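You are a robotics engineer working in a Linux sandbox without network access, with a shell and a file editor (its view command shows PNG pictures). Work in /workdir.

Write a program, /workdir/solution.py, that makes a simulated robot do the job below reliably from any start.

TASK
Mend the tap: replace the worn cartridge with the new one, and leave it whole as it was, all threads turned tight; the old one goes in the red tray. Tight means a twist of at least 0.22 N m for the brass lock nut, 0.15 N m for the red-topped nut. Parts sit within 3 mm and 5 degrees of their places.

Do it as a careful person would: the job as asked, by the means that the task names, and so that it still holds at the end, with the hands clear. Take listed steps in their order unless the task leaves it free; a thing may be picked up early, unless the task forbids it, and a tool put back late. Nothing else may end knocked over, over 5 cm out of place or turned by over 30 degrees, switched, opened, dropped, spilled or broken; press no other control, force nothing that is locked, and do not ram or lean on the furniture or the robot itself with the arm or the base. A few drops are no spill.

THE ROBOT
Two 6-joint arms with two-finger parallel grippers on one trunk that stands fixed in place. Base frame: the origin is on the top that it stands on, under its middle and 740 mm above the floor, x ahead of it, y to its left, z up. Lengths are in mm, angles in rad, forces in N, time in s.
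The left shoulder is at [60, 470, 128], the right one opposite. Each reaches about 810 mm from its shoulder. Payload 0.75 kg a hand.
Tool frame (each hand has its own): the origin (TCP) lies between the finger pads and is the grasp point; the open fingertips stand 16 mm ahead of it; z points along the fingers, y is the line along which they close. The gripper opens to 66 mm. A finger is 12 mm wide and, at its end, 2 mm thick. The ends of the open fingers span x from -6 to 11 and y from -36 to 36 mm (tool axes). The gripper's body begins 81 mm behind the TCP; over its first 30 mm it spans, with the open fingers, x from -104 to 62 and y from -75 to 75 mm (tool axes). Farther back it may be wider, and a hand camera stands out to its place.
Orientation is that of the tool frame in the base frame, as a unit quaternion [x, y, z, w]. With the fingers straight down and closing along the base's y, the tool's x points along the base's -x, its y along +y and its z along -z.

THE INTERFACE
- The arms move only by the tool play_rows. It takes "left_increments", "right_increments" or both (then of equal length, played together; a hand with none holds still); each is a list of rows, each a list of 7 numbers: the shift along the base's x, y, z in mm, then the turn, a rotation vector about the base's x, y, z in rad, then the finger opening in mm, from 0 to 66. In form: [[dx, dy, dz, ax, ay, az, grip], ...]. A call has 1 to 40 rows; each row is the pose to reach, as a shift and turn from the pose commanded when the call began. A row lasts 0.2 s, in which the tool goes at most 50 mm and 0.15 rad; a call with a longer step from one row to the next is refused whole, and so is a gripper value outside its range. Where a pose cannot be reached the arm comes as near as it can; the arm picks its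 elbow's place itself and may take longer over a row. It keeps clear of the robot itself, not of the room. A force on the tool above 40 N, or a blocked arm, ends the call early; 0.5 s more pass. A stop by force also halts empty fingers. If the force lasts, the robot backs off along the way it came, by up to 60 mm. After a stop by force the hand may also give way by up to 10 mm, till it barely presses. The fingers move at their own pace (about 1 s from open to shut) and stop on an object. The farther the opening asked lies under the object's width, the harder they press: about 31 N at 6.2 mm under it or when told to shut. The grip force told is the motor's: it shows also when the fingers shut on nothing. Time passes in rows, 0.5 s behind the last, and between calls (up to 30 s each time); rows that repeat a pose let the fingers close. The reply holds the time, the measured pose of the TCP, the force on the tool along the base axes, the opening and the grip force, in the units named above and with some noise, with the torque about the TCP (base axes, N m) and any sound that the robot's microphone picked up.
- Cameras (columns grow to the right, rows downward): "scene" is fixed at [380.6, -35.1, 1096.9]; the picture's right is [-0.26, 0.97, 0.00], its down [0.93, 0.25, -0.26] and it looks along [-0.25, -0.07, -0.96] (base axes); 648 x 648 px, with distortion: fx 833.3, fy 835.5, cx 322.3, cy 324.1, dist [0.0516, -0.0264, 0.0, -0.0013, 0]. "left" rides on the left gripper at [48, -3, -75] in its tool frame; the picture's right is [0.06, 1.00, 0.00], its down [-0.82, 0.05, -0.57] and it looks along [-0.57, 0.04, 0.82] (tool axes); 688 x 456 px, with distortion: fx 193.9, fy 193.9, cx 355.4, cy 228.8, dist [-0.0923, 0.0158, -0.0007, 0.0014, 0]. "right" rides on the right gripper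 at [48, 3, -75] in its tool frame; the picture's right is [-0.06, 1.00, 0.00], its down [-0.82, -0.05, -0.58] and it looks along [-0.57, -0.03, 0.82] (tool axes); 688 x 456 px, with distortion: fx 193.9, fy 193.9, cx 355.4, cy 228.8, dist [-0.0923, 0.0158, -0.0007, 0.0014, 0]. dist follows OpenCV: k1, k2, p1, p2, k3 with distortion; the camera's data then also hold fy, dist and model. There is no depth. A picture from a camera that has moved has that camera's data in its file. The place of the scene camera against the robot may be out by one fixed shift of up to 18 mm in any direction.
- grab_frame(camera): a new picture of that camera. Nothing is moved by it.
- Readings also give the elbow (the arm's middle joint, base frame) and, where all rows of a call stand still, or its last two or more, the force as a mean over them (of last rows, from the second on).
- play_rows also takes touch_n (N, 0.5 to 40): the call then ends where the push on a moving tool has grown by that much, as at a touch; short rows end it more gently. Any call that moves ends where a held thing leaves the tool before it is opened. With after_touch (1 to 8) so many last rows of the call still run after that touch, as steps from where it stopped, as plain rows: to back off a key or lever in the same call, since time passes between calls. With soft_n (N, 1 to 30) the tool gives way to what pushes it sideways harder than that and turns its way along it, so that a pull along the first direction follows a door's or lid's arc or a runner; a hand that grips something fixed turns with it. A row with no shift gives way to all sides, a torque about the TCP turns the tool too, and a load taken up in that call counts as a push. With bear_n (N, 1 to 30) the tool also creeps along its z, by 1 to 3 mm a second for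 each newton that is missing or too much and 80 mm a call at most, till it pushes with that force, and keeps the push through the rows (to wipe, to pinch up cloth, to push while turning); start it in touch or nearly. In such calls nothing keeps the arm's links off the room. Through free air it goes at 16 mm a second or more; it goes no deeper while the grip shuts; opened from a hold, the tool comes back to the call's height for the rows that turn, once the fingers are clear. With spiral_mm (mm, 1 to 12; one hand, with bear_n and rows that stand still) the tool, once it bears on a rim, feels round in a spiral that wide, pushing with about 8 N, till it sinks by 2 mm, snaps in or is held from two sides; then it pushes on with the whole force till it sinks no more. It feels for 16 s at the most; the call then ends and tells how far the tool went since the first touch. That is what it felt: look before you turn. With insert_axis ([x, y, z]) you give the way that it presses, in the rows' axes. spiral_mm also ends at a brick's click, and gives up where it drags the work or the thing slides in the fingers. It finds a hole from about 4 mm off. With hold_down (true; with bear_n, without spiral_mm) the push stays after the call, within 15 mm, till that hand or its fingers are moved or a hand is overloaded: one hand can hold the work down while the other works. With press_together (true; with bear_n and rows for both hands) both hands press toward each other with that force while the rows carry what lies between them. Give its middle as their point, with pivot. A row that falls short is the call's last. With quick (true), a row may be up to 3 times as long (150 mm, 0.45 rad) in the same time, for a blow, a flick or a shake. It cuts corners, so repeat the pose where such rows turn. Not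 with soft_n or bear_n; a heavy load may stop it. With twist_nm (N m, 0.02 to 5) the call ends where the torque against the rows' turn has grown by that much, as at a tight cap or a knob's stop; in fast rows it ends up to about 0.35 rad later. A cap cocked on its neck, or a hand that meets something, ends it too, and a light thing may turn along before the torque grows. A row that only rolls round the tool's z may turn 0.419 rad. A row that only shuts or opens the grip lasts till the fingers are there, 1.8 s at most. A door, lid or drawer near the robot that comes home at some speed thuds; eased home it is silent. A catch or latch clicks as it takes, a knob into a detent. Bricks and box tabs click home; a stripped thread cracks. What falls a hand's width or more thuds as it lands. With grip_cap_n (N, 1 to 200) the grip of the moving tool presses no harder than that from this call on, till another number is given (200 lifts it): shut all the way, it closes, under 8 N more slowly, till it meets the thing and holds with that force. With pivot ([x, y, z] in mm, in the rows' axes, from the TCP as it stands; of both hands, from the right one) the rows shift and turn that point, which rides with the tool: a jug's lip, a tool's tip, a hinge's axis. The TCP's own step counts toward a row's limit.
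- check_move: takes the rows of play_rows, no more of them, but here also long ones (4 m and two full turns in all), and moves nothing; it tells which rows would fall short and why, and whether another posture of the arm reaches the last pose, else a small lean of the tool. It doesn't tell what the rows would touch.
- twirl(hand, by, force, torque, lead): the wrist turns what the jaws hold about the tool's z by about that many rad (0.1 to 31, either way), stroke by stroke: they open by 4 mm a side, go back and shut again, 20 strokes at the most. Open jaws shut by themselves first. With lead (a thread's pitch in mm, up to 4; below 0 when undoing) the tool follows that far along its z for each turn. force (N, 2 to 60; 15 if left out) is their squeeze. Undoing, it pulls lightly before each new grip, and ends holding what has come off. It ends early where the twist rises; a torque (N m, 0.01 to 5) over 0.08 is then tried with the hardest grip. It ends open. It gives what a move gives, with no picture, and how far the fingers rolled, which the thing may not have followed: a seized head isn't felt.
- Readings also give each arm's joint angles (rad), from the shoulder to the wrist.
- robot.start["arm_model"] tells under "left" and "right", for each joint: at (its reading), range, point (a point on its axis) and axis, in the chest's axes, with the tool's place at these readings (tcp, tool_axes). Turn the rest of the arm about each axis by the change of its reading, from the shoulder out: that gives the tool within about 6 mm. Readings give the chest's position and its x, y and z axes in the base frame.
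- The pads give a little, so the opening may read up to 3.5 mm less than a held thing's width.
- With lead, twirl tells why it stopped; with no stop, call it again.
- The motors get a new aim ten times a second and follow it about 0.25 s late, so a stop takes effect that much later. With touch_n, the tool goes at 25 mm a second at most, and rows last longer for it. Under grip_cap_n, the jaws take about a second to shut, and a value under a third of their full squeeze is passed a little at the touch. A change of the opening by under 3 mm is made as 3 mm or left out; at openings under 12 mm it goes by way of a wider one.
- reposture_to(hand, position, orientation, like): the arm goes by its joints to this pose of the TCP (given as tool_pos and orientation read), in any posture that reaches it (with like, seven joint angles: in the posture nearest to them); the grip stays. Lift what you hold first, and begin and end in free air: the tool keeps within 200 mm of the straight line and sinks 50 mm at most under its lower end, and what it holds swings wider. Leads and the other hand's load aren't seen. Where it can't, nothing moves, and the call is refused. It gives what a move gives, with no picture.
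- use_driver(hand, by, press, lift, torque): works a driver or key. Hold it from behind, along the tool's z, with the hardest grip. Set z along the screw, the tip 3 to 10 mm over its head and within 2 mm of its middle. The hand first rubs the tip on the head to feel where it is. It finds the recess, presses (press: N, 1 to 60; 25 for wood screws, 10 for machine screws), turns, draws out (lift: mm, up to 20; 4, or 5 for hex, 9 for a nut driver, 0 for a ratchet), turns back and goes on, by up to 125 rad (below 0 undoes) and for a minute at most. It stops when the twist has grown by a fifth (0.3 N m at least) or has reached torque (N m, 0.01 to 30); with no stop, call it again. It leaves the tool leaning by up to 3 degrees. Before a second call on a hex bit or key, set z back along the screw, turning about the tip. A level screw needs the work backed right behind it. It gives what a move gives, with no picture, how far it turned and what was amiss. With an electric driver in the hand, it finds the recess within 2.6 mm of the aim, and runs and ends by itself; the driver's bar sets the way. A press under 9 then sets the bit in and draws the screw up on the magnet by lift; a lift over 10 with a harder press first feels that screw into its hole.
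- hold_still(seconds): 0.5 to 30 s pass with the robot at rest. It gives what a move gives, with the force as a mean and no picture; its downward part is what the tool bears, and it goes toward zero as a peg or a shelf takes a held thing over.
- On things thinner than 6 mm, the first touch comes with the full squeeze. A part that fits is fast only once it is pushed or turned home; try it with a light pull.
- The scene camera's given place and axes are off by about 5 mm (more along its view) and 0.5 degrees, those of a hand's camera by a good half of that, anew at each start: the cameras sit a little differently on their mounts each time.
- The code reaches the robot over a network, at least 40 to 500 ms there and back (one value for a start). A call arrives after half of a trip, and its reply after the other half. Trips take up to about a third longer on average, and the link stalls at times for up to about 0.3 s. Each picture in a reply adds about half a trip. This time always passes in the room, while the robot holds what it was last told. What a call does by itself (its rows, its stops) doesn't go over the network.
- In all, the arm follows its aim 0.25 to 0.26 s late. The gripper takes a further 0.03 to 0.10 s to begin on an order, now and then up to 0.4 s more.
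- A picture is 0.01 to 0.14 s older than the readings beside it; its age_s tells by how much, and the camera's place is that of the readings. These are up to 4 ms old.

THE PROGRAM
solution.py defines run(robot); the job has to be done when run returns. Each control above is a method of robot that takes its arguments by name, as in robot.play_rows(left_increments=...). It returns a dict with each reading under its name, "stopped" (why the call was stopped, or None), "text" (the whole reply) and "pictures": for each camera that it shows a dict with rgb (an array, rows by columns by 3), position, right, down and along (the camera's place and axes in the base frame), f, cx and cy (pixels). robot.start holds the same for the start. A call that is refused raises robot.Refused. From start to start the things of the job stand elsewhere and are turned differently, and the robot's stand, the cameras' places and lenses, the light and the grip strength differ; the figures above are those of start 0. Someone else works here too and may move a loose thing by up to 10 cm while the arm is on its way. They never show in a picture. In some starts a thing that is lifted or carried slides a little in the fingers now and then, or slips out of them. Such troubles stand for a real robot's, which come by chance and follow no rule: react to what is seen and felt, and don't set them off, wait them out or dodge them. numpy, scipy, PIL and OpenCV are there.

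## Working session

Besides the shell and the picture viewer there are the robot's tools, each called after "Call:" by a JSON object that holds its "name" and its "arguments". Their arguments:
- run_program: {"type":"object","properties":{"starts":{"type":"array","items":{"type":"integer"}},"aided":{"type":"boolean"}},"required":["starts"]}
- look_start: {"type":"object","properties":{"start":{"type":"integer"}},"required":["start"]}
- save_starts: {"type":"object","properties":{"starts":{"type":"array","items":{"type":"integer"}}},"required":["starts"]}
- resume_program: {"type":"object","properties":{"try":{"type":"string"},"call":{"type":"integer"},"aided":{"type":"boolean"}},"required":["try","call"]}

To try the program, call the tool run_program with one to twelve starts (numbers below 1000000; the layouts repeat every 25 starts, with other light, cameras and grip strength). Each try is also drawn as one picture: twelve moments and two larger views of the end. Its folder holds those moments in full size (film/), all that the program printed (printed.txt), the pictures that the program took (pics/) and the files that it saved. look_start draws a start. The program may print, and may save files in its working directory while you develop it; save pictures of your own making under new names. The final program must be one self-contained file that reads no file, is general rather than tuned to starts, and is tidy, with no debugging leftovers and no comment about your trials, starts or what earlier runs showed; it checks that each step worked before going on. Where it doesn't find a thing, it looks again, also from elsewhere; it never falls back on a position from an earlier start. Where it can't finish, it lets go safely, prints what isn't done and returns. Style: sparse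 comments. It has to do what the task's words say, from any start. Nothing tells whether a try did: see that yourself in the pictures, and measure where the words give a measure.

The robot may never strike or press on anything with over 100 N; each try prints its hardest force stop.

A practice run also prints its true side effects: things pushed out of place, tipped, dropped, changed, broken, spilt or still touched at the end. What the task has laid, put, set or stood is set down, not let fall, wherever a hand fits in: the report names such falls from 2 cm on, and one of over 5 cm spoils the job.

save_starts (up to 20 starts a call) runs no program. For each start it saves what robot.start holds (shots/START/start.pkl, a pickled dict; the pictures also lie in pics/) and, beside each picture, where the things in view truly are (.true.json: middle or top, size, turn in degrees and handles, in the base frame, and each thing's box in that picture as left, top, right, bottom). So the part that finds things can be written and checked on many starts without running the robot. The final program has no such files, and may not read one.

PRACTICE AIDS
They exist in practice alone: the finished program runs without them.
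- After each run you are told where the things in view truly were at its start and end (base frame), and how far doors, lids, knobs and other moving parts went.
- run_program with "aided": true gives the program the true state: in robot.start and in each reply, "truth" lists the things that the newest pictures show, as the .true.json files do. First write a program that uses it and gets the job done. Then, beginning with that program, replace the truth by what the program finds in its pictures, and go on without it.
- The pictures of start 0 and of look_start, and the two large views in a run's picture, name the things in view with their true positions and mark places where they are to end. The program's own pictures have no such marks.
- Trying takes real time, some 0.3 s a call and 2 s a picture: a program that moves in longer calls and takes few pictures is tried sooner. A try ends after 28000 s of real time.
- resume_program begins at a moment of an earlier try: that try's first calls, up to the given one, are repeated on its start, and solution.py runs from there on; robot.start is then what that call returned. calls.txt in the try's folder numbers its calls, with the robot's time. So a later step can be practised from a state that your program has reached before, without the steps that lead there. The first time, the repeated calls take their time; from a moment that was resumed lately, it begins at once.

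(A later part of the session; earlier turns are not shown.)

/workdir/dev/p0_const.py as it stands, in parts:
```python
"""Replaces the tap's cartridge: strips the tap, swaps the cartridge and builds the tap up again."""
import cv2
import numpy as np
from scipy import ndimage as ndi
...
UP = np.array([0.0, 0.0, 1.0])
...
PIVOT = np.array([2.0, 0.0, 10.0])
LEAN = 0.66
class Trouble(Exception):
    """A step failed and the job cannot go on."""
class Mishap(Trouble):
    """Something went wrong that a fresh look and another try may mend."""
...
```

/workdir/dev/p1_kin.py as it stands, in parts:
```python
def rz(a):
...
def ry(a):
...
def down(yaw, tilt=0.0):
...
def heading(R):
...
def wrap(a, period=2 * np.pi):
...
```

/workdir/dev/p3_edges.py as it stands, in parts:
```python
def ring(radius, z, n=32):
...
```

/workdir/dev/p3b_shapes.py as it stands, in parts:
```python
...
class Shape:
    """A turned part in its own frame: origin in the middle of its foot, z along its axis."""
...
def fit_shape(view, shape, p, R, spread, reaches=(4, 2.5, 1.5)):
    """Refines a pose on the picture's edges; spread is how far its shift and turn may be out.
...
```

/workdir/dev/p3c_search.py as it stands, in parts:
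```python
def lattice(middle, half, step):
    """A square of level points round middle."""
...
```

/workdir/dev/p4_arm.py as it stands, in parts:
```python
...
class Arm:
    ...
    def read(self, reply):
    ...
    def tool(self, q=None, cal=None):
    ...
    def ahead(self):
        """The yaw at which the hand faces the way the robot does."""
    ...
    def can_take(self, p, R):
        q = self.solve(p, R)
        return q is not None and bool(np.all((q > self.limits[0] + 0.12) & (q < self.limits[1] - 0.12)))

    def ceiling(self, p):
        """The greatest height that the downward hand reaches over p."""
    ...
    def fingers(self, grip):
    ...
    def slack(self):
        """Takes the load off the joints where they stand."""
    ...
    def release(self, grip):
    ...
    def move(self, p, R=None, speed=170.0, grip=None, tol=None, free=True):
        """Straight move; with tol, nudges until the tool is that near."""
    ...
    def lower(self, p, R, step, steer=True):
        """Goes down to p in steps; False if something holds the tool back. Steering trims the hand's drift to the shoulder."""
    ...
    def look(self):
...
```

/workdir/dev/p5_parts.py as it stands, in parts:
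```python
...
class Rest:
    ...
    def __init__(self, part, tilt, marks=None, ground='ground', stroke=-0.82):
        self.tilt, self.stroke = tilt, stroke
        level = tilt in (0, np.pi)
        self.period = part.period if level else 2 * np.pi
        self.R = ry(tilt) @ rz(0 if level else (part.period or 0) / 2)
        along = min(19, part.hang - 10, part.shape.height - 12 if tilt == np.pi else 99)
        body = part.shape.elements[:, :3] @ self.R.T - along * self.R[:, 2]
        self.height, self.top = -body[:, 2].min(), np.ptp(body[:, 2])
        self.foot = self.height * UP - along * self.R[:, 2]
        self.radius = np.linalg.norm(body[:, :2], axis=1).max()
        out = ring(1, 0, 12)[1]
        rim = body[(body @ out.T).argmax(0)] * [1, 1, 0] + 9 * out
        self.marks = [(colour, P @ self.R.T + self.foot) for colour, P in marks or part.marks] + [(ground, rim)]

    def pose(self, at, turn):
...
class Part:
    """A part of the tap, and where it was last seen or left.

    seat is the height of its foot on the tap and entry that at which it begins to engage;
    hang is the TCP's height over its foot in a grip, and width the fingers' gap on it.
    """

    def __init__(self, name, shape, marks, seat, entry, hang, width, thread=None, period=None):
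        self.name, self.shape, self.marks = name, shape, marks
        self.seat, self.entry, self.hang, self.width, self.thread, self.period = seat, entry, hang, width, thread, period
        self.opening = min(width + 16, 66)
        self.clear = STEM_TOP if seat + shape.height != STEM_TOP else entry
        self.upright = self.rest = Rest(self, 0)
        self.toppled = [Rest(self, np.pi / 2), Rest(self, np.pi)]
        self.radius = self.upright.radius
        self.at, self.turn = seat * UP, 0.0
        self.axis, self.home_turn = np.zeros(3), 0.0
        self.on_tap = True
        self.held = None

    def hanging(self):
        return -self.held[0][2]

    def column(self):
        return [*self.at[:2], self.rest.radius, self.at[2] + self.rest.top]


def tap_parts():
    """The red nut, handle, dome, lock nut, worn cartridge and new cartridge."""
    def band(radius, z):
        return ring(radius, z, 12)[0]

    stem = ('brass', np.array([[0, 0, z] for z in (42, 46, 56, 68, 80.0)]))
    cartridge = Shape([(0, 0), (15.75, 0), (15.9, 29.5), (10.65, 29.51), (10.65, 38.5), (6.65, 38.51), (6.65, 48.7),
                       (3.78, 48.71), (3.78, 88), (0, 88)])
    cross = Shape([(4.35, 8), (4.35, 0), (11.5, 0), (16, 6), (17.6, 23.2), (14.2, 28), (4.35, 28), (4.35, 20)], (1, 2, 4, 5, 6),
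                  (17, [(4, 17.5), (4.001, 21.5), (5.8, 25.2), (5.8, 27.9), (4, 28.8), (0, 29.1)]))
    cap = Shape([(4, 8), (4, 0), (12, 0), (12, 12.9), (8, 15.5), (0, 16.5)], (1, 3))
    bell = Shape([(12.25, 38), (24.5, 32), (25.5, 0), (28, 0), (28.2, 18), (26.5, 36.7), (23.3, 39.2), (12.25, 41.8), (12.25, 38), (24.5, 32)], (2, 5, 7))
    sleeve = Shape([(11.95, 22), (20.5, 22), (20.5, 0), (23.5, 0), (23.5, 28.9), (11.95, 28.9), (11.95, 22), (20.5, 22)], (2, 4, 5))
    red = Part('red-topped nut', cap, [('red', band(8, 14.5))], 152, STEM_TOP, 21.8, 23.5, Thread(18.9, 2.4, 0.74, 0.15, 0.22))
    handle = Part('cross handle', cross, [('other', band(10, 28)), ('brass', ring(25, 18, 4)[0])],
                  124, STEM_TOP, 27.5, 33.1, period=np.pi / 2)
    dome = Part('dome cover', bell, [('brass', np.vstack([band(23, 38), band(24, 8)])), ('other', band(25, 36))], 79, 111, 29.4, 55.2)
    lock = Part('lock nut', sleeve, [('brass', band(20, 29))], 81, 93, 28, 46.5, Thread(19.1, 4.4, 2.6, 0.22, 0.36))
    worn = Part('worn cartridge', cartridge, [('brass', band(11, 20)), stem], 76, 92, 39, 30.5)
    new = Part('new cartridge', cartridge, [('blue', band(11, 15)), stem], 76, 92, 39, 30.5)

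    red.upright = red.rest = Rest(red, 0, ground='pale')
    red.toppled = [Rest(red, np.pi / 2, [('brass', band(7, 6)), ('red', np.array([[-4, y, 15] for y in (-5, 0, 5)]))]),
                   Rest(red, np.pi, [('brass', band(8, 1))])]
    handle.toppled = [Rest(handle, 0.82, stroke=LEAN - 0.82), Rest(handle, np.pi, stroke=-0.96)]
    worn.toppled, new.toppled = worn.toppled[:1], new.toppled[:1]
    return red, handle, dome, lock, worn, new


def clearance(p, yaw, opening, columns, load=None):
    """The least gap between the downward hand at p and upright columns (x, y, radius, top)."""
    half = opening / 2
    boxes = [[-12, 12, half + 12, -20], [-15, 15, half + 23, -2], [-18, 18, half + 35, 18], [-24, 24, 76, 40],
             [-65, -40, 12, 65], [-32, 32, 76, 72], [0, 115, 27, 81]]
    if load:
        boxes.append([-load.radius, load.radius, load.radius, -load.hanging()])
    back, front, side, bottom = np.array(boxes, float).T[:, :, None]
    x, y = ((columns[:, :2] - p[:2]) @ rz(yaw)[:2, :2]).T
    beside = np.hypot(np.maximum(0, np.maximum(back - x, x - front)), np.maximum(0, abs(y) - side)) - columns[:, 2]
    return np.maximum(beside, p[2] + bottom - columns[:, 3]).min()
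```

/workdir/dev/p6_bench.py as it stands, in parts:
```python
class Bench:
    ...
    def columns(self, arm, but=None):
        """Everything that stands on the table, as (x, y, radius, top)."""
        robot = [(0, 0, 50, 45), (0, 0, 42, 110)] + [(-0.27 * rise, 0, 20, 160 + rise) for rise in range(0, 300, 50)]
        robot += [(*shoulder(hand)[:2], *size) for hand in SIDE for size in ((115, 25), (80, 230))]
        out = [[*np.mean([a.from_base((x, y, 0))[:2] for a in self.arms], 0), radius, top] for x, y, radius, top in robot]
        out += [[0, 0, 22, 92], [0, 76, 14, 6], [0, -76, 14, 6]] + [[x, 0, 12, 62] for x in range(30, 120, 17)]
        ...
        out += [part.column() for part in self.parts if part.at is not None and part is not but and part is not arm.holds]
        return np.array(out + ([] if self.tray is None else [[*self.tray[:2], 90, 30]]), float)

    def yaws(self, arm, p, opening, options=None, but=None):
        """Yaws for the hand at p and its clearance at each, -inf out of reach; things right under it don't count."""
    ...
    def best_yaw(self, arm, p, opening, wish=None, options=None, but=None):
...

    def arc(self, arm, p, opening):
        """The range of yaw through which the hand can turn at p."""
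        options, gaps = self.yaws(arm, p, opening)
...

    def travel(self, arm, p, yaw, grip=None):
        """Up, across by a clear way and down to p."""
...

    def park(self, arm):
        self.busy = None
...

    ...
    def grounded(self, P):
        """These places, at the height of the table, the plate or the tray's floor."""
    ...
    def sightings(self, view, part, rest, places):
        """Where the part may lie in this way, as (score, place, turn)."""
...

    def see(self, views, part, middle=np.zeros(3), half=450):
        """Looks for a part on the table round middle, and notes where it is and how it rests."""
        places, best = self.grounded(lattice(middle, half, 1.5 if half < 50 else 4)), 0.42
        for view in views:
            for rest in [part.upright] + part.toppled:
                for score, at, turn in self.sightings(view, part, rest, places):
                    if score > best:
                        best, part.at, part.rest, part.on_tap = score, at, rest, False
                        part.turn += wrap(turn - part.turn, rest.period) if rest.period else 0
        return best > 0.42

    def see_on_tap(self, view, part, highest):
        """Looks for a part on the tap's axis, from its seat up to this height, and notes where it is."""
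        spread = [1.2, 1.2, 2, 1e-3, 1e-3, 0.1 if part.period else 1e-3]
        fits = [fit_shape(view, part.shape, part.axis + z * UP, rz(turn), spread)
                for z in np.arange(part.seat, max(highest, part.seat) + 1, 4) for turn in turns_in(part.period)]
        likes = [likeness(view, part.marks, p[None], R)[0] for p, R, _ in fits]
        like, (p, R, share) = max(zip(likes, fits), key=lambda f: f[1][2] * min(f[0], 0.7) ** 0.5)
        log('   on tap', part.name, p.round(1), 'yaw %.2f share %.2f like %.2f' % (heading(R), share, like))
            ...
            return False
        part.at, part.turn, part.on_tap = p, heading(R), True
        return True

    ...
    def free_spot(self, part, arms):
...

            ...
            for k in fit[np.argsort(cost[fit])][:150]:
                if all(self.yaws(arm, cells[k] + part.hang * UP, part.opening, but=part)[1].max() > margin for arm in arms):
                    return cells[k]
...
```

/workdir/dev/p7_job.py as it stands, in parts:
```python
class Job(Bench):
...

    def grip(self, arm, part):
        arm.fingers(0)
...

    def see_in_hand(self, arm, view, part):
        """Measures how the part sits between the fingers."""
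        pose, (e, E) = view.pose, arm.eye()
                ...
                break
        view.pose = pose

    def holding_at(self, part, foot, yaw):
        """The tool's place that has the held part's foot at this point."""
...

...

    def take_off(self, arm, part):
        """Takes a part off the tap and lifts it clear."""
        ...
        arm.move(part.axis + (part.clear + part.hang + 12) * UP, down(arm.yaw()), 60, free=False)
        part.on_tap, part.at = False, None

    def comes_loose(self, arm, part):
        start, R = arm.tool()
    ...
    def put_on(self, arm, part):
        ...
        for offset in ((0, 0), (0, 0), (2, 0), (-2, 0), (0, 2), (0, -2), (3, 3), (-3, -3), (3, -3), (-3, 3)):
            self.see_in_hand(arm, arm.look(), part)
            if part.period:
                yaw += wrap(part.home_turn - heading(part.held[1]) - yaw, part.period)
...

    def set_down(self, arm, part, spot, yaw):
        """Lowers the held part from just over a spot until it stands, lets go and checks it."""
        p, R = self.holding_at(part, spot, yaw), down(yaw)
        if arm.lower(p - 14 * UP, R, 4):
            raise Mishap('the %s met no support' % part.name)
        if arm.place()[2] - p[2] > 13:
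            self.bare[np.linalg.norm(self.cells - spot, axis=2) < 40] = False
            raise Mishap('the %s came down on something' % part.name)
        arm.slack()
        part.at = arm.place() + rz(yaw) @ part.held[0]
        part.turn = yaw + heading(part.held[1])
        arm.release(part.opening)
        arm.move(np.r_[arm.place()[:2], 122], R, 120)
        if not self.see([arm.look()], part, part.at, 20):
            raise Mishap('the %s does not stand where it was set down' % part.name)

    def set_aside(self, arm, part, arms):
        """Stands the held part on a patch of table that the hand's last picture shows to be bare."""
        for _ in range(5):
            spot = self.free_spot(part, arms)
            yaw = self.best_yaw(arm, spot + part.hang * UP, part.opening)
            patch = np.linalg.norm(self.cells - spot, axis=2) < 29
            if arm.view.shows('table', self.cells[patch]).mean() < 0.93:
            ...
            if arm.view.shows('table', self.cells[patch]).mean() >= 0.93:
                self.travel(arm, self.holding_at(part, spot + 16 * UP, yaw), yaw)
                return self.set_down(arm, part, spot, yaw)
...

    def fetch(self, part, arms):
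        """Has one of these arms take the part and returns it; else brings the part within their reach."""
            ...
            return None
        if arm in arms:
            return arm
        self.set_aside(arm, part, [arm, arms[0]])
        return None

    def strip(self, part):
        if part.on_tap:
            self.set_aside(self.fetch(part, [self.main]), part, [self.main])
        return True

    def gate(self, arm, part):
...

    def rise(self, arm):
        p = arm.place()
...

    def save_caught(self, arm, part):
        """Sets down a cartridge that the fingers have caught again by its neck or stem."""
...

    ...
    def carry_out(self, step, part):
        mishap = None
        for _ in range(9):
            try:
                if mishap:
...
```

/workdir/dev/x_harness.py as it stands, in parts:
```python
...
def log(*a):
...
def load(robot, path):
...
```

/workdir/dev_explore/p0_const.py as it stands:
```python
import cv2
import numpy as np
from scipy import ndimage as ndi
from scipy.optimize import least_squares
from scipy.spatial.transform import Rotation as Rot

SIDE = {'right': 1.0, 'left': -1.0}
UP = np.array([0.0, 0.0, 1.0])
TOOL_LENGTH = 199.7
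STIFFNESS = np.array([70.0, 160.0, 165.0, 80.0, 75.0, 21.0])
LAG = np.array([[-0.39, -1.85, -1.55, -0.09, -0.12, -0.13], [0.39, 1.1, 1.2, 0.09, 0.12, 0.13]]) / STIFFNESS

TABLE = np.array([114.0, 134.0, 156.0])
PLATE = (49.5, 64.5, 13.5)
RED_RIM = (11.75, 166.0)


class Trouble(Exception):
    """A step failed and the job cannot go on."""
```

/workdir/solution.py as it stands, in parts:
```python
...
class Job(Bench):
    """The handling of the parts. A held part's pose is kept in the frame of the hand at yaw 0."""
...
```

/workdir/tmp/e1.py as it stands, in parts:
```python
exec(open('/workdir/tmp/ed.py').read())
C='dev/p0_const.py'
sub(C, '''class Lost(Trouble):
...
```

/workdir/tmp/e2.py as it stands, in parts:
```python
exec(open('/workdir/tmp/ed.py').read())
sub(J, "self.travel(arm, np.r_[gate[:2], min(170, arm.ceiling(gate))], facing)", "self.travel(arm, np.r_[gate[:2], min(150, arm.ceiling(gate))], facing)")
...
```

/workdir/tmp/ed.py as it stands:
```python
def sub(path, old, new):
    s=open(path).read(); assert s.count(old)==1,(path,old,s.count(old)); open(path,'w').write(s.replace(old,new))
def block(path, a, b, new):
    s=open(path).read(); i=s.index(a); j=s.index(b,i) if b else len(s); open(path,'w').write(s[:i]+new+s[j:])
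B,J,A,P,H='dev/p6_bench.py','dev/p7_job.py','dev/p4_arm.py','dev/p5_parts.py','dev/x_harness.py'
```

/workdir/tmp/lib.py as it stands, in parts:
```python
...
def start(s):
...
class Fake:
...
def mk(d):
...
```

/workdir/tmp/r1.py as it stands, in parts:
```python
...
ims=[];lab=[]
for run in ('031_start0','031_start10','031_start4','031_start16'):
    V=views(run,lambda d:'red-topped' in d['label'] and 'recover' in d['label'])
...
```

View /workdir/tmp/a.png

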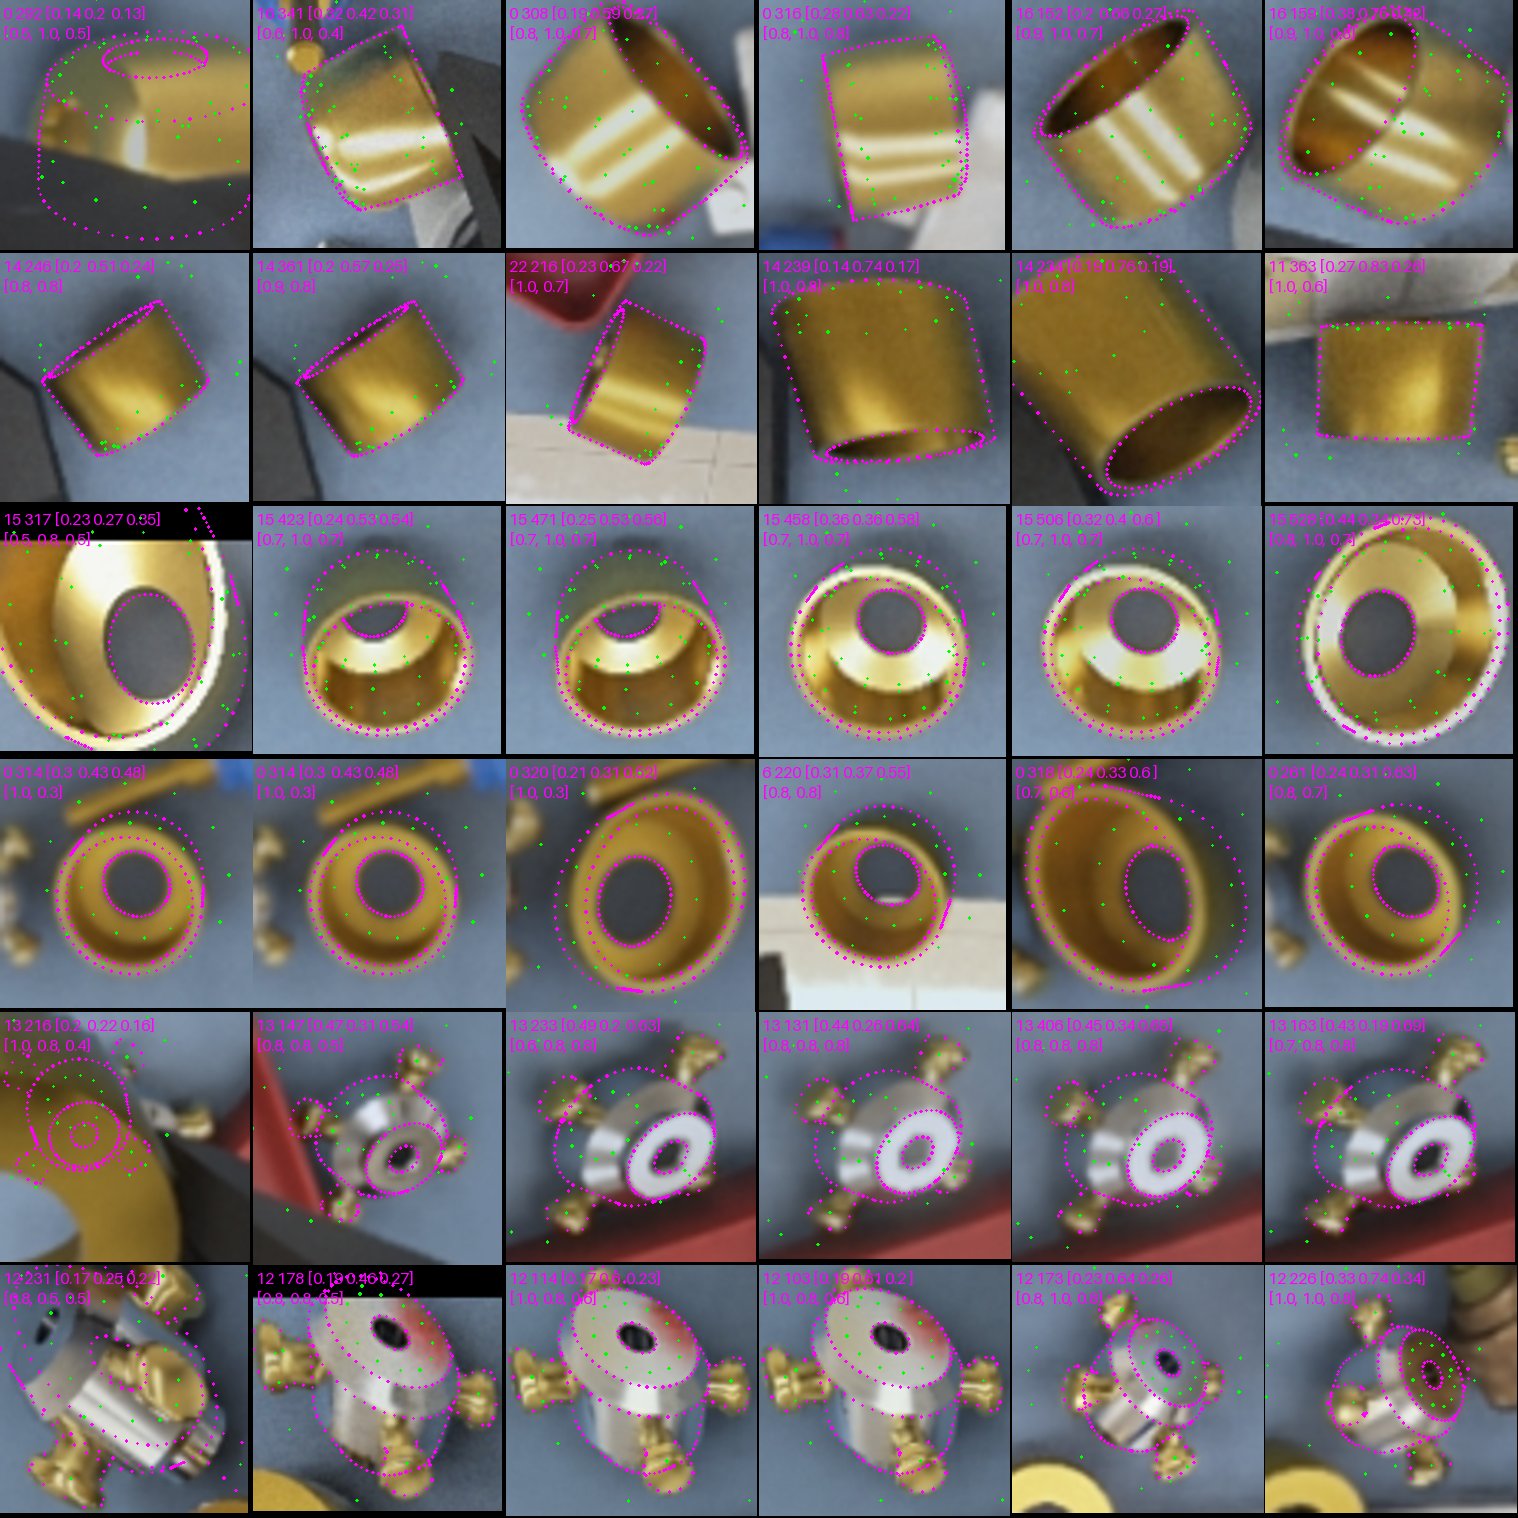

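```bash
cd /workdir; cat > tmp/r5.py <<'E'
exec(open('/workdir/tmp/lib.py').read())
S={(d['run'],d['call']):d for d in pickle.load(open('/workdir/tmp/set2.pkl','rb'))}
R=pickle.load(open('/workdir/tmp/r3.pkl','rb'))
j=Job(Fake(start(0)[0]))
def data(k):
    out=[]
    for t in range(3):
        L=[r for r in R if (r['k'],r['true'])==(k,t) and r['sc'][t]>0.45 and r['dist']<260][:12]
        out.append([(mk(S[r['run'],r['call']]),([j.parts[k].upright]+j.parts[k].toppled)[t].pose(r['at'][t],r['turn'][t])) for r in L])
    return out
def ev(sh,D): return np.array([np.mean([fit_shape(v,sh,*pose,[4,4,.5,1e-3,1e-3,.1],(2,1.5))[2] for v,pose in L]) for L in D])
D=data(3)
for zf in (12,16,19,22,25,27):
  for ri in (19.8,20.5,21):
    print('lock',zf,ri,ev(Shape([(11.95, zf), (ri, zf), (ri, 0), (23.5, 0), (23.5, 28.9), (11.95, 28.9), (11.95, zf), (ri, zf)], (2, 4, 5)),D))
D=data(2)
for zf in (34,36,38,40,41):
  for ri in (25,25.5,26):
    print('dome',zf,ri,ev(Shape([(12.25, zf), (24.5, 32), (ri, 0), (28, 0), (28.2, 18), (26.5, 36.7), (23.3, 39.2), (12.25, 41.8), (12.25, zf), (24.5, 32)], (2, 5, 7)),D))
D=data(1)
for rf,rc,zc in ((11.5,16,6),(11,16,6),(10.5,16,6),(12,16,6),(11.5,16,4),(11.5,15,6),(11.5,17,6),(11.5,16,8),(11.5,17,8),(15.3,15.5,2)):
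  for cr in ((1,2,4,5,6),(1,2,3,4,5,6)):
    print('handle',rf,rc,zc,cr,ev(Shape([(4.35, 8), (4.35, 0), (rf, 0), (rc, zc), (17.6, 23.2), (14.2, 28), (4.35, 28), (4.35, 20)], cr,(17, [(4, 17.5), (4.001, 21.5), (5.8, 25.2), (5.8, 27.9), (4, 28.8), (0, 29.1)])),D))
E
python3 tmp/r5.py
```

```text
lock 12 19.8 [0.78  nan  nan]
lock 12 20.5 [0.79  nan  nan]
lock 12 21 [0.79  nan  nan]
lock 16 19.8 [0.76  nan  nan]
lock 16 20.5 [0.78  nan  nan]
lock 16 21 [0.78  nan  nan]
lock 19 19.8 [0.76  nan  nan]
lock 19 20.5 [0.77  nan  nan]
lock 19 21 [0.78  nan  nan]
lock 22 19.8 [0.75  nan  nan]
lock 22 20.5 [0.77  nan  nan]
lock 22 21 [0.77  nan  nan]
lock 25 19.8 [0.77  nan  nan]
lock 25 20.5 [0.79  nan  nan]
lock 25 21 [0.8 nan nan]
lock 27 19.8 [0.8 nan nan]
lock 27 20.5 [0.82  nan  nan]
lock 27 21 [0.82  nan  nan]
dome 34 25 [0.76 0.7  0.54]
dome 34 25.5 [0.77 0.72 0.61]
dome 34 26 [0.78 0.74 0.57]
dome 36 25 [0.76 0.7  0.51]
dome 36 25.5 [0.77 0.72 0.63]
dome 36 26 [0.77 0.74 0.56]
dome 38 25 [0.78 0.7  0.46]
dome 38 25.5 [0.79 0.72 0.6 ]
dome 38 26 [0.8  0.74 0.54]
dome 40 25 [0.8  0.7  0.41]
dome 40 25.5 [0.81 0.72 0.52]
dome 40 26 [0.82 0.74 0.46]
dome 41 25 [0.86 0.7  0.43]
dome 41 25.5 [0.87 0.72 0.51]
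dome 41 26 [0.87 0.74 0.45]
handle 11.5 16 6 (1, 2, 4, 5, 6) [0.75 0.63 0.53]
handle 11.5 16 6 (1, 2, 3, 4, 5, 6) [0.75 0.62 0.48]
handle 11 16 6 (1, 2, 4, 5, 6) [0.75 0.65 0.56]
handle 11 16 6 (1, 2, 3, 4, 5, 6) [0.75 0.64 0.53]
handle 10.5 16 6 (1, 2, 4, 5, 6) [0.75 0.67 0.54]
handle 10.5 16 6 (1, 2, 3, 4, 5, 6) [0.75 0.66 0.5 ]
handle 12 16 6 (1, 2, 4, 5, 6) [0.75 0.62 0.48]
handle 12 16 6 (1, 2, 3, 4, 5, 6) [0.75 0.61 0.43]
handle 11.5 16 4 (1, 2, 4, 5, 6) [0.75 0.64 0.53]
handle 11.5 16 4 (1, 2, 3, 4, 5, 6) [0.75 0.64 0.48]
handle 11.5 15 6 (1, 2, 4, 5, 6) [0.76 0.65 0.47]
handle 11.5 15 6 (1, 2, 3, 4, 5, 6) [0.75 0.65 0.43]
handle 11.5 17 6 (1, 2, 4, 5, 6) [0.75 0.64 0.55]
handle 11.5 17 6 (1, 2, 3, 4, 5, 6) [0.75 0.64 0.52]
handle 11.5 16 8 (1, 2, 4, 5, 6) [0.75 0.65 0.49]
handle 11.5 16 8 (1, 2, 3, 4, 5, 6) [0.75 0.65 0.46]
handle 11.5 17 8 (1, 2, 4, 5, 6) [0.76 0.65 0.56]
handle 11.5 17 8 (1, 2, 3, 4, 5, 6) [0.76 0.64 0.54]
handle 15.3 15.5 2 (1, 2, 4, 5, 6) [0.74 0.63 0.46]
handle 15.3 15.5 2 (1, 2, 3, 4, 5, 6) [0.72 0.61 0.43]
numpy/_core/fromnumeric.py:3860: RuntimeWarning: Mean of empty slice.
  return _methods._mean(a, axis=axis, dtype=dtype,
numpy/_core/_methods.py:144: RuntimeWarning: invalid value encountered in scalar divide
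  ret = ret.dtype.type(ret / rcount)
```

```bash
cd /workdir; python3 - <<'E'
exec(open('/workdir/tmp/ed.py').read())
block(P,"    bell = Shape(","    red = Part(",'''    bell = Shape([(24.5, 32), (25.5, 0), (28, 0), (28.2, 18), (26.5, 36.7), (23.3, 39.2), (12.25, 41.8), (12.25, 37)], (1, 4, 6))
    sleeve = Shape([(20.7, 22), (20.7, 0), (23.5, 0), (23.5, 28.9), (11.95, 28.9), (11.95, 22)], (1, 3, 4))
''')
sub(P,"(11.5, 0), (16, 6)","(10.8, 0), (16.4, 6)")
block(B,'    def see(self','    def see_on_tap','''    def see(self, views, part, middle=np.zeros(3), half=450):
        """Looks for a part on the table round middle, and notes where it is and how it rests; a near tie goes to what was known."""
        places, best = self.grounded(lattice(middle, half, 1.5 if half < 50 else 4)), (0.42,)
        for view, rest in product(views, [part.upright] + part.toppled):
            for score, at, turn in self.sightings(view, part, rest, places):
                swing = wrap(turn - part.turn, rest.period) if rest.period else 0
                score *= 1.06 if rest is part.rest and abs(swing) < 0.8 else 1
                if score > best[0]:
                    best = score, at, rest, part.turn + swing
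        log('   see', part.name, '%.2f' % best[0], *([best[1].round(1), 'tilt %.2f turn %.2f' % (best[2].tilt, best[3])] if best[1:] else []))
        if best[1:]:
            (part.at, part.rest, part.turn), part.on_tap = best[1:], False
        return bool(best[1:])

''')
sub('dev/p0_const.py','import cv2\n','from itertools import product\n\nimport cv2\n')
E
timeout 550 python3 tmp/r3.py; cat tmp/b7.py | head -30
```

```text
(1, 0) n 49 seen 45 right 45 true score q [0.46 0.75 0.8 ] other q [0.45 0.63 0.69] ratio [0.9  0.87 0.82 0.82 0.81 0.81]
(1, 1) n 10 seen 9 right 9 true score q [0.46 0.62 0.73] other q [0.24 0.34 0.35] ratio [0.51 0.47 0.43 0.42 0.41 0.39]
(1, 2) n 17 seen 16 right 16 true score q [0.52 0.64 0.69] other q [0.46 0.51 0.58] ratio [0.91 0.8  0.79 0.79 0.76 0.76]
(2, 0) n 20 seen 20 right 20 true score q [0.74 0.82 0.87] other q [0.47 0.56 0.61] ratio [0.68 0.68 0.66 0.64 0.63 0.61]
(2, 1) n 20 seen 16 right 16 true score q [0.3  0.61 0.69] other q [0.29 0.33 0.42] ratio [0.71 0.56 0.54 0.51 0.5  0.5 ]
(2, 2) n 28 seen 26 right 26 true score q [0.49 0.54 0.63] other q [0.44 0.51 0.54] ratio [1.   0.99 0.97 0.95 0.92 0.92]
(3, 0) n 20 seen 16 right 16 true score q [0.35 0.73 0.8 ] other q [0.33 0.47 0.5 ] ratio [0.63 0.55 0.54 0.54 0.53 0.52]
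(3, 1) n 13 seen 13 right 13 true score q [0.55 0.71 0.81] other q [0.25 0.29 0.36] ratio [0.56 0.55 0.49 0.42 0.4  0.39]
(3, 2) n 5 seen 5 right 4 true score q [0.45 0.53 0.59] other q [0.46 0.47 0.47] ratio [1.06 1.   0.84 0.77 0.56]
(4, 0) n 18 seen 16 right 16 true score q [0.59 0.81 0.87] other q [0.37 0.65 0.7 ] ratio [0.83 0.79 0.76 0.73 0.73 0.72]
(4, 1) n 7 seen 7 right 7 true score q [0.73 0.86 0.94] other q [0.29 0.35 0.37] ratio [0.44 0.43 0.35 0.33 0.32 0.31]
(5, 0) n 46 seen 43 right 43 true score q [0.6  0.68 0.84] other q [0.3  0.49 0.55] ratio [0.77 0.69 0.65 0.63 0.62 0.6 ]
(5, 1) n 42 seen 42 right 42 true score q [0.61 0.77 0.82] other q [0.11 0.38 0.4 ] ratio [0.55 0.54 0.52 0.51 0.49 0.47]
55.781662940979004
exec(open('/workdir/tmp/lib.py').read())
S=pickle.load(open('/workdir/tmp/set.pkl','rb'))
def mk(d):
    v=View.__new__(View); v.__dict__.update(d); v.develop(np.array(Image.open(d['file']).convert('RGB')).astype(np.float32)); return v
parts=tap_parts()
import collections
res=collections.defaultdict(list)
for d in S:
    k=d['k']
    if not(d['where'].startswith(('set_aside<','pick<','scrap<carry')) and k in d['tr']): continue
    v=mk(d); part=parts[k]; tr=d['tr'][k][0]; ground='red' if d['where'].startswith('scrap<') else 'table'
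    marks = part.marks + [(ground, ring(part.radius + 9, 0, 12)[0])]
    for step in (1.5,4):
      G=guesses(v, marks, lattice(tr+[1,2,0], 40, step), part.turns)
      for reaches in ((5,3,1.5),(8,5,3,1.5)):
        best=(0,99,0,0)
        for p,turn,like in G:
            q,R,share=fit_shape(v, part.shape, p, rz(turn), [4, 4, 0.3, 1e-3, 1e-3, 0.15 if part.period else 1e-3], reaches)
            best=max(best,(share*like,np.linalg.norm((q-tr)[:2]),np.linalg.norm((p-tr)[:2]),like))
        res[k,step,reaches].append(best)
for key in sorted(res):
    r=np.array(res[key]); print(key,len(r),'score min %.2f med %.2f'%(r[:,0].min(),np.median(r[:,0])),'like min %.2f'%r[:,3].min(),'err med %.1f max %.1f'%(np.median(r[:,1]),r[:,1].max()),'guess max %.1f'%r[:,2].max())
```

```bash
cd /workdir; python3 - <<'E'
exec(open('/workdir/tmp/ed.py').read())
block(P,"    bell = Shape(","    red = Part(",'''    bell = Shape([(12.2, 36.5), (12.3, 36.5), (24.5, 32), (25.5, 0), (28, 0), (28.2, 18), (26.5, 36.7), (23.3, 39.2),
                  (12.25, 41.8), (12.25, 37)], (1, 3, 6, 8))
    sleeve = Shape([(11.9, 24), (12, 24), (20.7, 24), (20.7, 0), (23.5, 0), (23.5, 28.9), (11.95, 28.9), (11.95, 24)], (1, 3, 5, 6))
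''')
s=open('tmp/r5.py').read()
s=s[:s.index('D=data(3)')].replace("<260","<330")+'''
D=data(3)
for zf in (20,22,24,26):
  for ri in (20.3,20.7):
    print('lock',zf,ri,ev(Shape([(11.9, zf), (12, zf), (ri, zf), (ri, 0), (23.5, 0), (23.5, 28.9), (11.95, 28.9), (11.95, zf)], (1, 3, 5, 6)),D))
D=data(2)
for zf in (34,36,37,38,40):
    print('dome',zf,ev(Shape([(12.2, zf), (12.3, zf), (24.5, 32), (25.5, 0), (28, 0), (28.2, 18), (26.5, 36.7), (23.3, 39.2),(12.25, 41.8), (12.25, zf)], (1, 3, 6, 8)),D))
'''
open('tmp/r5.py','w').write(s)
E
python3 tmp/r5.py; timeout 550 python3 tmp/r3.py | grep "^(2\|^(3"
```

```text
lock 20 20.3 [0.85 0.76 0.61]
lock 20 20.7 [0.85 0.77 0.6 ]
lock 22 20.3 [0.85 0.76 0.62]
lock 22 20.7 [0.85 0.77 0.62]
lock 24 20.3 [0.84 0.76 0.66]
lock 24 20.7 [0.85 0.77 0.66]
lock 26 20.3 [0.84 0.76 0.74]
lock 26 20.7 [0.85 0.77 0.73]
dome 34 [0.91 0.69 0.59]
dome 36 [0.91 0.69 0.66]
dome 37 [0.9  0.69 0.68]
dome 38 [0.9  0.69 0.68]
dome 40 [0.9  0.68 0.67]
(2, 0) n 20 seen 20 right 20 true score q [0.74 0.82 0.87] other q [0.42 0.52 0.61] ratio [0.68 0.63 0.63 0.61 0.59 0.57]
(2, 1) n 20 seen 16 right 16 true score q [0.29 0.61 0.69] other q [0.26 0.32 0.42] ratio [0.71 0.56 0.52 0.5  0.49 0.47]
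(2, 2) n 28 seen 28 right 28 true score q [0.55 0.59 0.64] other q [0.44 0.51 0.54] ratio [0.96 0.94 0.9  0.88 0.86 0.78]
(3, 0) n 20 seen 16 right 16 true score q [0.35 0.73 0.8 ] other q [0.34 0.43 0.5 ] ratio [0.63 0.59 0.56 0.55 0.53 0.51]
(3, 1) n 13 seen 13 right 13 true score q [0.55 0.71 0.81] other q [0.24 0.28 0.36] ratio [0.56 0.55 0.5  0.45 0.4  0.39]
(3, 2) n 5 seen 5 right 5 true score q [0.49 0.55 0.56] other q [0.47 0.47 0.47] ratio [0.97 0.94 0.81 0.79 0.6 ]
```

```bash
cd /workdir; python3 - <<'E'
exec(open('/workdir/tmp/ed.py').read())
sub(P,"(12.2, 36.5), (12.3, 36.5)","(12.2, 37.5), (12.3, 37.5)")
sub(P,"(12.25, 37)]","(12.25, 37.5)]")
sub(P,"(11.9, 24), (12, 24), (20.7, 24), (20.7, 0), (23.5, 0), (23.5, 28.9), (11.95, 28.9), (11.95, 24)","(11.9, 26), (12, 26), (20.5, 26), (20.5, 0), (23.5, 0), (23.5, 28.9), (11.95, 28.9), (11.95, 26)")
import pickle,numpy as np
S=pickle.load(open('/workdir/tmp/set2.pkl','rb'))
for run,k in (('031_start0',2),('031_start16',2),('031_start11',3),('031_start14',3),('031_start22',3),('031_start15',5),('031_start4',4)):
    last=None;out=[]
    for d in S:
        if d['run']==run and k in d['tr'] and d['tr'][k][2]>60:
            c=tuple(np.round(d['tr'][k][0][:2]).astype(int).tolist())
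            if c!=last: out.append((d['call'],c))
            last=c;end=d['call']
    print(run,k,out[:14],end)
E
```

```text
031_start0 2 [(163, (-33, -101)), (308, (-27, -97))] 340
031_start16 2 [(144, (-103, -100)), (240, (-127, -81)), (243, (-126, -82))] 369
031_start11 3 [(239, (-180, -203))] 381
031_start14 3 [(231, (-103, -329))] 379
031_start22 3 [(204, (176, 257))] 294
031_start15 5 [(404, (-2, -258))] 547
031_start4 4 [(344, (-182, 69))] 377
```

```bash
cd /workdir; python3 - <<'E'
exec(open('/workdir/tmp/ed.py').read())
# parts
sub(P,'''        along = min(19, part.hang - 10, part.shape.height - 12 if tilt == np.pi else 99)
        body = part.shape.elements[:, :3] @ self.R.T - along * self.R[:, 2]
        self.height, self.top = -body[:, 2].min(), np.ptp(body[:, 2])
        self.foot = self.height * UP - along * self.R[:, 2]
''','''        self.along = min(19, part.hang - 10, part.shape.height - 12 if tilt == np.pi else 99)
        body = part.shape.elements[:, :3] @ self.R.T - self.along * self.R[:, 2]
        self.height, self.top = -body[:, 2].min(), np.ptp(body[:, 2])
        self.foot = self.height * UP - self.along * self.R[:, 2]
''')
sub(P,'''        self.held = None

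    def hanging(self):
        return -self.held[0][2]
''','''        self.held, self.lean, self.swing = None, 0.0, 0.0

    def body(self):
        """Points of the held part, in the frame of the upright hand at yaw 0."""
        return self.shape.elements[:, :3] @ self.held[1].T + self.held[0]

    def hanging(self):
        return -self.body()[:, 2].min()

    def ready(self):
        """Whether it is held as the tap needs it."""
        return self.rest is self.upright and not self.lean
''')
sub(P,'''    hang is the TCP's height over its foot in a grip, and width the fingers' gap on it.
''','''    hang is the TCP's height over its foot in a grip, and width the fingers' gap on it.
    While it is held, a hand tilted by lean sets it down in its rest, with its top pointing swing from the hand's yaw.
''')
block(P,'def clearance',None,'''def clearance(p, yaw, opening, columns, load=None, tilt=0.0):
    """The least gap between the hand at p and upright columns (x, y, radius, top)."""
    half = opening / 2
    slabs = [[-12, 12, half + 12, -20], [-15, 15, half + 23, -2], [-18, 18, half + 35, 18], [-24, 24, 76, 40], [-65, -40, 12, 65],
             [-32, 32, 76, 72], [0, 115, 27, 81], [-32, 32, 76, 110], [-32, 32, 45, 150], [-32, 32, 45, 200]]
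    if load:
        low, high = load.body().min(0), load.body().max(0)
        slabs.append([low[0], high[0], high[1], low[2]])
    back, front, side, level = np.array(slabs, float).T[:, :, None]
    c, s = np.cos(tilt), np.sin(tilt)
    back, front, bottom = c * back + s * level, c * front + s * level, c * level - np.maximum(s * back, s * front)
    x, y = ((columns[:, :2] - p[:2]) @ rz(yaw)[:2, :2]).T
    beside = np.hypot(np.maximum(0, np.maximum(back - x, x - front)), np.maximum(0, abs(y) - side)) - columns[:, 2]
    return np.maximum(beside, p[2] + bottom - columns[:, 3]).min()
''')
# arm
sub(A,"return q is not None and bool(np.all((q > self.limits[0] + 0.12) & (q < self.limits[1] - 0.12)))",
      "return q is not None and q[4] > 0.45 and bool(np.all((q > self.limits[0] + 0.12) & (q < self.limits[1] - 0.12)))")
# bench
sub(B,'''        return np.array(out + ([] if self.tray is None else [[*self.tray[:2], 90, 30]]), float)
''','''        out += [] if self.tray is None else [[*(self.tray + p)[:2], 17, 30] for p in ring(76, 0, 20)[0]]
        return np.array(out, float)
''')
sub(B,'''    def arc(self''','''    def way_in(self, arm, p, yaw, tilt):
        """The places, high up and a step back, by which a leaning hand comes to p."""
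        back = p - 70 * down(yaw, tilt)[:, 2]
        return np.r_[back[:2], min(190, arm.ceiling(back))], back

    def leeway(self, arm, part, spot, yaw, tilt):
        """The clearance of a hand that leans to grip the part at spot, and of its way in; -inf out of reach."""
        p = spot + part.rest.height * UP - down(yaw, tilt) @ PIVOT
        high, back = self.way_in(arm, p, yaw, tilt)
        poses = (p, tilt), (back, tilt), (high, tilt), (high, tilt / 2), (high, 0)
        if high[2] < 125 or abs(yaw - arm.ahead()) > 3 or not all(arm.can_take(q, down(yaw, t)) for q, t in poses):
            return -np.inf
        columns = self.columns(arm, part)
        return min(clearance(q, yaw, part.opening, columns[columns[:, 3] > spot[2] + 2], tilt=t) for q, t in poses)

    def landing(self, arm, part, spot):
        """The clearance and the best yaw for setting the held part down at spot; a toppled one must be fit to be turned there."""
        if part.ready():
            p = spot + part.hang * UP
            gap = self.yaws(arm, p, part.opening, but=part)[1].max()
            return gap, self.best_yaw(arm, p, part.opening) if gap > 0 else None
        found = []
        for yaw in arm.ahead() + np.arange(-11, 12) / 4:
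            gap = self.leeway(arm, part, spot, yaw, part.lean)
            for slip in (-0.2, 0.2) if part.rest.tilt and gap > 0 else ():
                gap = min(gap, self.leeway(arm, part, spot, arm.ahead() + wrap(yaw + part.swing + slip - arm.ahead()), LEAN))
            found.append((gap, yaw))
        return max(found, key=lambda f: min(f[0], 25) - 3 * abs(f[1] - arm.ahead()))

    def arc(self''')
sub(B,'''    def park(self''','''    def approach(self, arm, p, yaw, tilt, grip=None):
        """Brings the hand to p; a leaning one comes in along its own axis."""
        if not tilt:
            return self.travel(arm, p, yaw, grip)
        high, back = self.way_in(arm, p, yaw, tilt)
        self.travel(arm, high, yaw, grip)
        for place in high, back, p:
            arm.move(place, down(yaw, tilt), 120)

    def rise(self, arm):
        """Draws the hand back and up, and sets it upright."""
        p, R = arm.tool()
        if R[2, 2] > -0.97 and p[2] < 70:
            arm.move(p - 70 * R[:, 2], speed=100)
            p = arm.place()
        high = np.r_[p[:2], max(p[2], min(195, arm.ceiling(p)))]
        arm.move(high, speed=100)
        if R[2, 2] > -0.97:
            arm.move(high, down(arm.yaw()))

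    def park(self''')
sub(B,"if all(self.yaws(arm, cells[k] + part.hang * UP, part.opening, but=part)[1].max() > margin for arm in arms):",
      "if all(self.landing(arm, part, cells[k])[0] > margin for arm in arms):")
sub(B,"part.at, part.turn, part.on_tap = p, heading(R), True","part.at, part.rest, part.turn, part.on_tap = p, part.upright, heading(R), True")
sub(B,"key=lambda f: f[1][2] * min(f[0], 0.7) ** 0.5)","key=lambda f: f[1][2] * min(f[0], 0.7) ** 0.5 * (1 - 0.015 * abs(f[1][0][2] - part.seat)))")
# job
block(J,'    def grip(self','    def see_in_hand','''    def grip(self, arm, part, tilt=0.0):
        arm.fingers(0)
        if abs(arm.opening - part.width) > 2.6:
            raise Mishap('the fingers did not close on the %s' % part.name)
        arm.holds, arm.gap = part, arm.opening
        part.lean, part.swing = tilt, part.turn - arm.yaw()
        foot, R = part.rest.pose(rz(-arm.yaw()) @ (part.at - arm.place()) * [1, 0, 1], part.swing)
        part.held = ry(-tilt) @ foot, ry(-tilt) @ R

''')
sub(J,'''"""Measures how the part sits between the fingers."""''','''"""Measures how the part sits between the fingers; False if it isn't seen there."""''')
sub(J,"        view.pose = pose\n","        view.pose = pose\n        return best > 0.45\n")
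block(J,'    def holding_at(','    def take_off','''    def holding_at(self, part, spot, yaw):
        """The tool's place that has the held part resting on spot."""
        (foot, R), turned = part.held, rz(yaw) @ ry(part.lean)
        return spot - np.r_[turned[:2] @ (foot + part.rest.along * R[:, 2]), (part.body() @ turned[2]).min()]

    def grip_yaws(self, part):
        """The yaws at which the fingers close across a toppled part, or between the handle's knobs; None for any."""
        if part.rest.period == 2 * np.pi:
            return part.turn + np.pi * np.arange(-4, 5)
        return part.turn + part.period * (np.arange(-6, 6) + 0.5) if part.period else None

    def turns_over(self, part, yaw, tilt):
        return tilt == LEAN and (part.rest.tilt == np.pi or part.rest.tilt > 0 and abs(wrap(yaw - part.turn)) < 0.1)

    def grasp(self, arm, part):
        """The place, yaw and tilt of the hand for taking a part from the table.

        The hand leans to turn a toppled part over, or where it has no room to come straight down.
        """
        part.turn = wrap(part.turn)
        options, p = self.grip_yaws(part), part.at + part.hang * UP
        gap = self.yaws(arm, p, part.opening, options, part)[1].max() if part.rest is part.upright else -np.inf
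        if gap < 0:
            options = arm.ahead() + np.arange(-11, 12) / 4 if options is None else options
            score, yaw, tilt = max(
                (min(self.leeway(arm, part, part.at, yaw, tilt), 12) + 11 * self.turns_over(part, yaw, tilt)
                 - abs(yaw - arm.ahead()) - 2 * abs(tilt), yaw, tilt) for yaw in options for tilt in np.arange(-2, 3) * LEAN / 2)
            if score > max(gap, -25):
                return part.at + part.rest.height * UP - down(yaw, tilt) @ PIVOT, yaw, tilt
            if part.rest is not part.upright:
                raise Trouble('the hand cannot get at the %s' % part.name)
        wish = arm.ahead() + (part.turn - part.home_turn if part in (self.handle, self.dome) else 0)
        return p, self.best_yaw(arm, p, part.opening, wish, self.grip_yaws(part), part), 0.0

    def pick(self, arm, part):
        """Takes a part from the table; False if a close look shows that it lies otherwise than thought."""
        p, yaw, tilt = expected = self.grasp(arm, part)
        if tilt:
            high, back = self.way_in(arm, p, yaw, tilt)
            self.travel(arm, high, yaw, part.opening)
            arm.move(high, down(yaw, tilt))
            arm.move(back, down(yaw, tilt), 120)
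        else:
            self.travel(arm, np.r_[p[:2], 122], yaw, part.opening)
        view = [arm.look()]
        if not (self.see(view, part, part.at, 20) or self.see(view, part, part.at, 150)):
            raise Mishap('the %s is not where it was' % part.name)
        p, yaw, tilt = self.grasp(arm, part) if arm.ceiling(part.at) > 130 else (part.at, 0, np.inf)
        if np.linalg.norm((p - expected[0])[:2]) > 12 or tilt != expected[2] or tilt and abs(yaw - expected[1]) > 0.35:
            self.rise(arm)
            return False
        arm.move(np.r_[p[:2], max(part.at[2] + part.rest.top + 24, p[2] + 16)], down(yaw, tilt), tol=1.2)
        if not arm.lower(p, down(yaw, tilt), 9 if part.rest.tilt else 18):
            raise Mishap('the fingers met something over the %s' % part.name)
        self.grip(arm, part, tilt)
        if self.turns_over(part, yaw, tilt):
            part.lean, part.swing = part.rest.stroke, 0.0
            part.rest = part.toppled[0] if part.rest.tilt == np.pi else part.upright
        if not part.ready():
            self.rise(arm)
        return True

''')
sub(J,'''            self.see_in_hand(arm, arm.look(), part)
            if part.period:''','''            if not self.see_in_hand(arm, arm.look(), part):
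                raise Mishap('the %s does not sit well in the fingers' % part.name)
            if part.period:''')
block(J,'    def set_down(','    def set_aside','''    def set_down(self, arm, part, spot, yaw):
        """Lowers the held part from just over a spot until it rests, lets go and checks it."""
        p, R = self.holding_at(part, spot, yaw), down(yaw, part.lean)
        if arm.lower(p - 14 * UP, R, 4):
            raise Mishap('the %s met no support' % part.name)
        if arm.place()[2] - p[2] > 13:
            self.bare[np.linalg.norm(self.cells - spot, axis=2) < 40] = False
            raise Mishap('the %s came down on something' % part.name)
        arm.slack()
        part.at = spot + arm.place() - p
        part.turn = yaw + (heading(part.held[1]) if part.ready() else part.swing)
        arm.release(part.opening)
        if part.lean:
            self.rise(arm)
        else:
            arm.move(np.r_[arm.place()[:2], 122], R, 120)
        if not self.see([arm.look()], part, part.at, 20):
            raise Mishap('the %s is not where it was set down' % part.name)

''')
sub(J,"            yaw = self.best_yaw(arm, spot + part.hang * UP, part.opening)\n            patch","            yaw = self.landing(arm, part, spot)[1]\n            patch")
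sub(J,"self.travel(arm, self.holding_at(part, spot + 16 * UP, yaw), yaw)","self.approach(arm, self.holding_at(part, spot + 16 * UP, yaw), yaw, part.lean)")
sub(J,'''        if arm in arms:
            return arm
        self.set_aside(arm, part, [arm, arms[0]])
        return None

    def strip(self, part):
        if part.on_tap:
            self.set_aside(self.fetch(part, [self.main]), part, [self.main])
        return True
''','''        if arm in arms and part.ready():
            return arm
        self.set_aside(arm, part, [arm, arms[0]] if part.ready() else [arm])
        return None

    def strip(self, part):
        if part.on_tap or part.rest is not part.upright:
            arm = self.fetch(part, [self.main])
            if arm:
                self.set_aside(arm, part, [arm])
        return part.rest is part.upright
''')
block(J,'    def rise(self','    def save_caught','')
sub(J,"for _ in range(9):\n            try:","for _ in range(16):\n            try:")
sub(J,"        part.on_tap, part.at = False, None\n        self.rise(arm)\n        self.set_aside","        part.on_tap, part.at, part.rest, part.lean = False, None, part.upright, 0.0\n        self.rise(arm)\n        self.set_aside")
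E
grep -n "save_caught" -A16 dev/p7_job.py | sed -n 1,45p; grep -n "'held'" dev/x_harness.py
```

```text
337:    def save_caught(self, arm, part):
338-        """Sets down a cartridge that the fingers have caught again by its neck or stem."""
339-        arm.slack()
340-        arm.fingers(0)
341-        if arm.opening < 4:
342-            return False
343-        arm.holds, arm.gap = part, arm.opening
344-        part.held = -np.interp(arm.opening, [7, 13, 21, 30], [82, 60, 50, 43]) * UP, np.eye(3)
345-        part.on_tap, part.at, part.rest, part.lean = False, None, part.upright, 0.0
346-        self.rise(arm)
347-        self.set_aside(arm, part, [arm])
348-        return True
349-
350-    def recover(self, part, why):
351-        """Lets go after a mishap and finds the part again."""
352-        arm = self.busy
353:        if isinstance(why, Slipped) and part in (self.worn, self.new) and self.save_caught(arm, part):
354-            return
355-        if arm.holds and not part.on_tap:
356-            self.rise(arm)
357-            arm.look()
358-            return self.set_aside(arm, part, [arm])
359-        arm.release(part.opening)
360-        self.rise(arm)
361-        near = arm.place() * [1, 1, 0]
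362-        part.on_tap, part.at = False, None
363-        if arm.ceiling(0 * UP) > 195 and self.see_on_tap(self.look_from(arm, 195 * UP, arm.ahead(), 66), part, part.seat + 8):
364-            return
365-        if not self.see([self.look_from(arm, near + 200 * UP, arm.ahead(), 66)], part, near, 200):
366-            self.search(lambda views: self.see(views, part), part.name)
367-
368-    def carry_out(self, step, part):
369-        mishap = None
92:    for p, s in zip(job.parts, d['parts']): p.__dict__.update({k: s[k] for k in ('at', 'turn', 'axis', 'home_turn', 'on_tap', 'held')})
```

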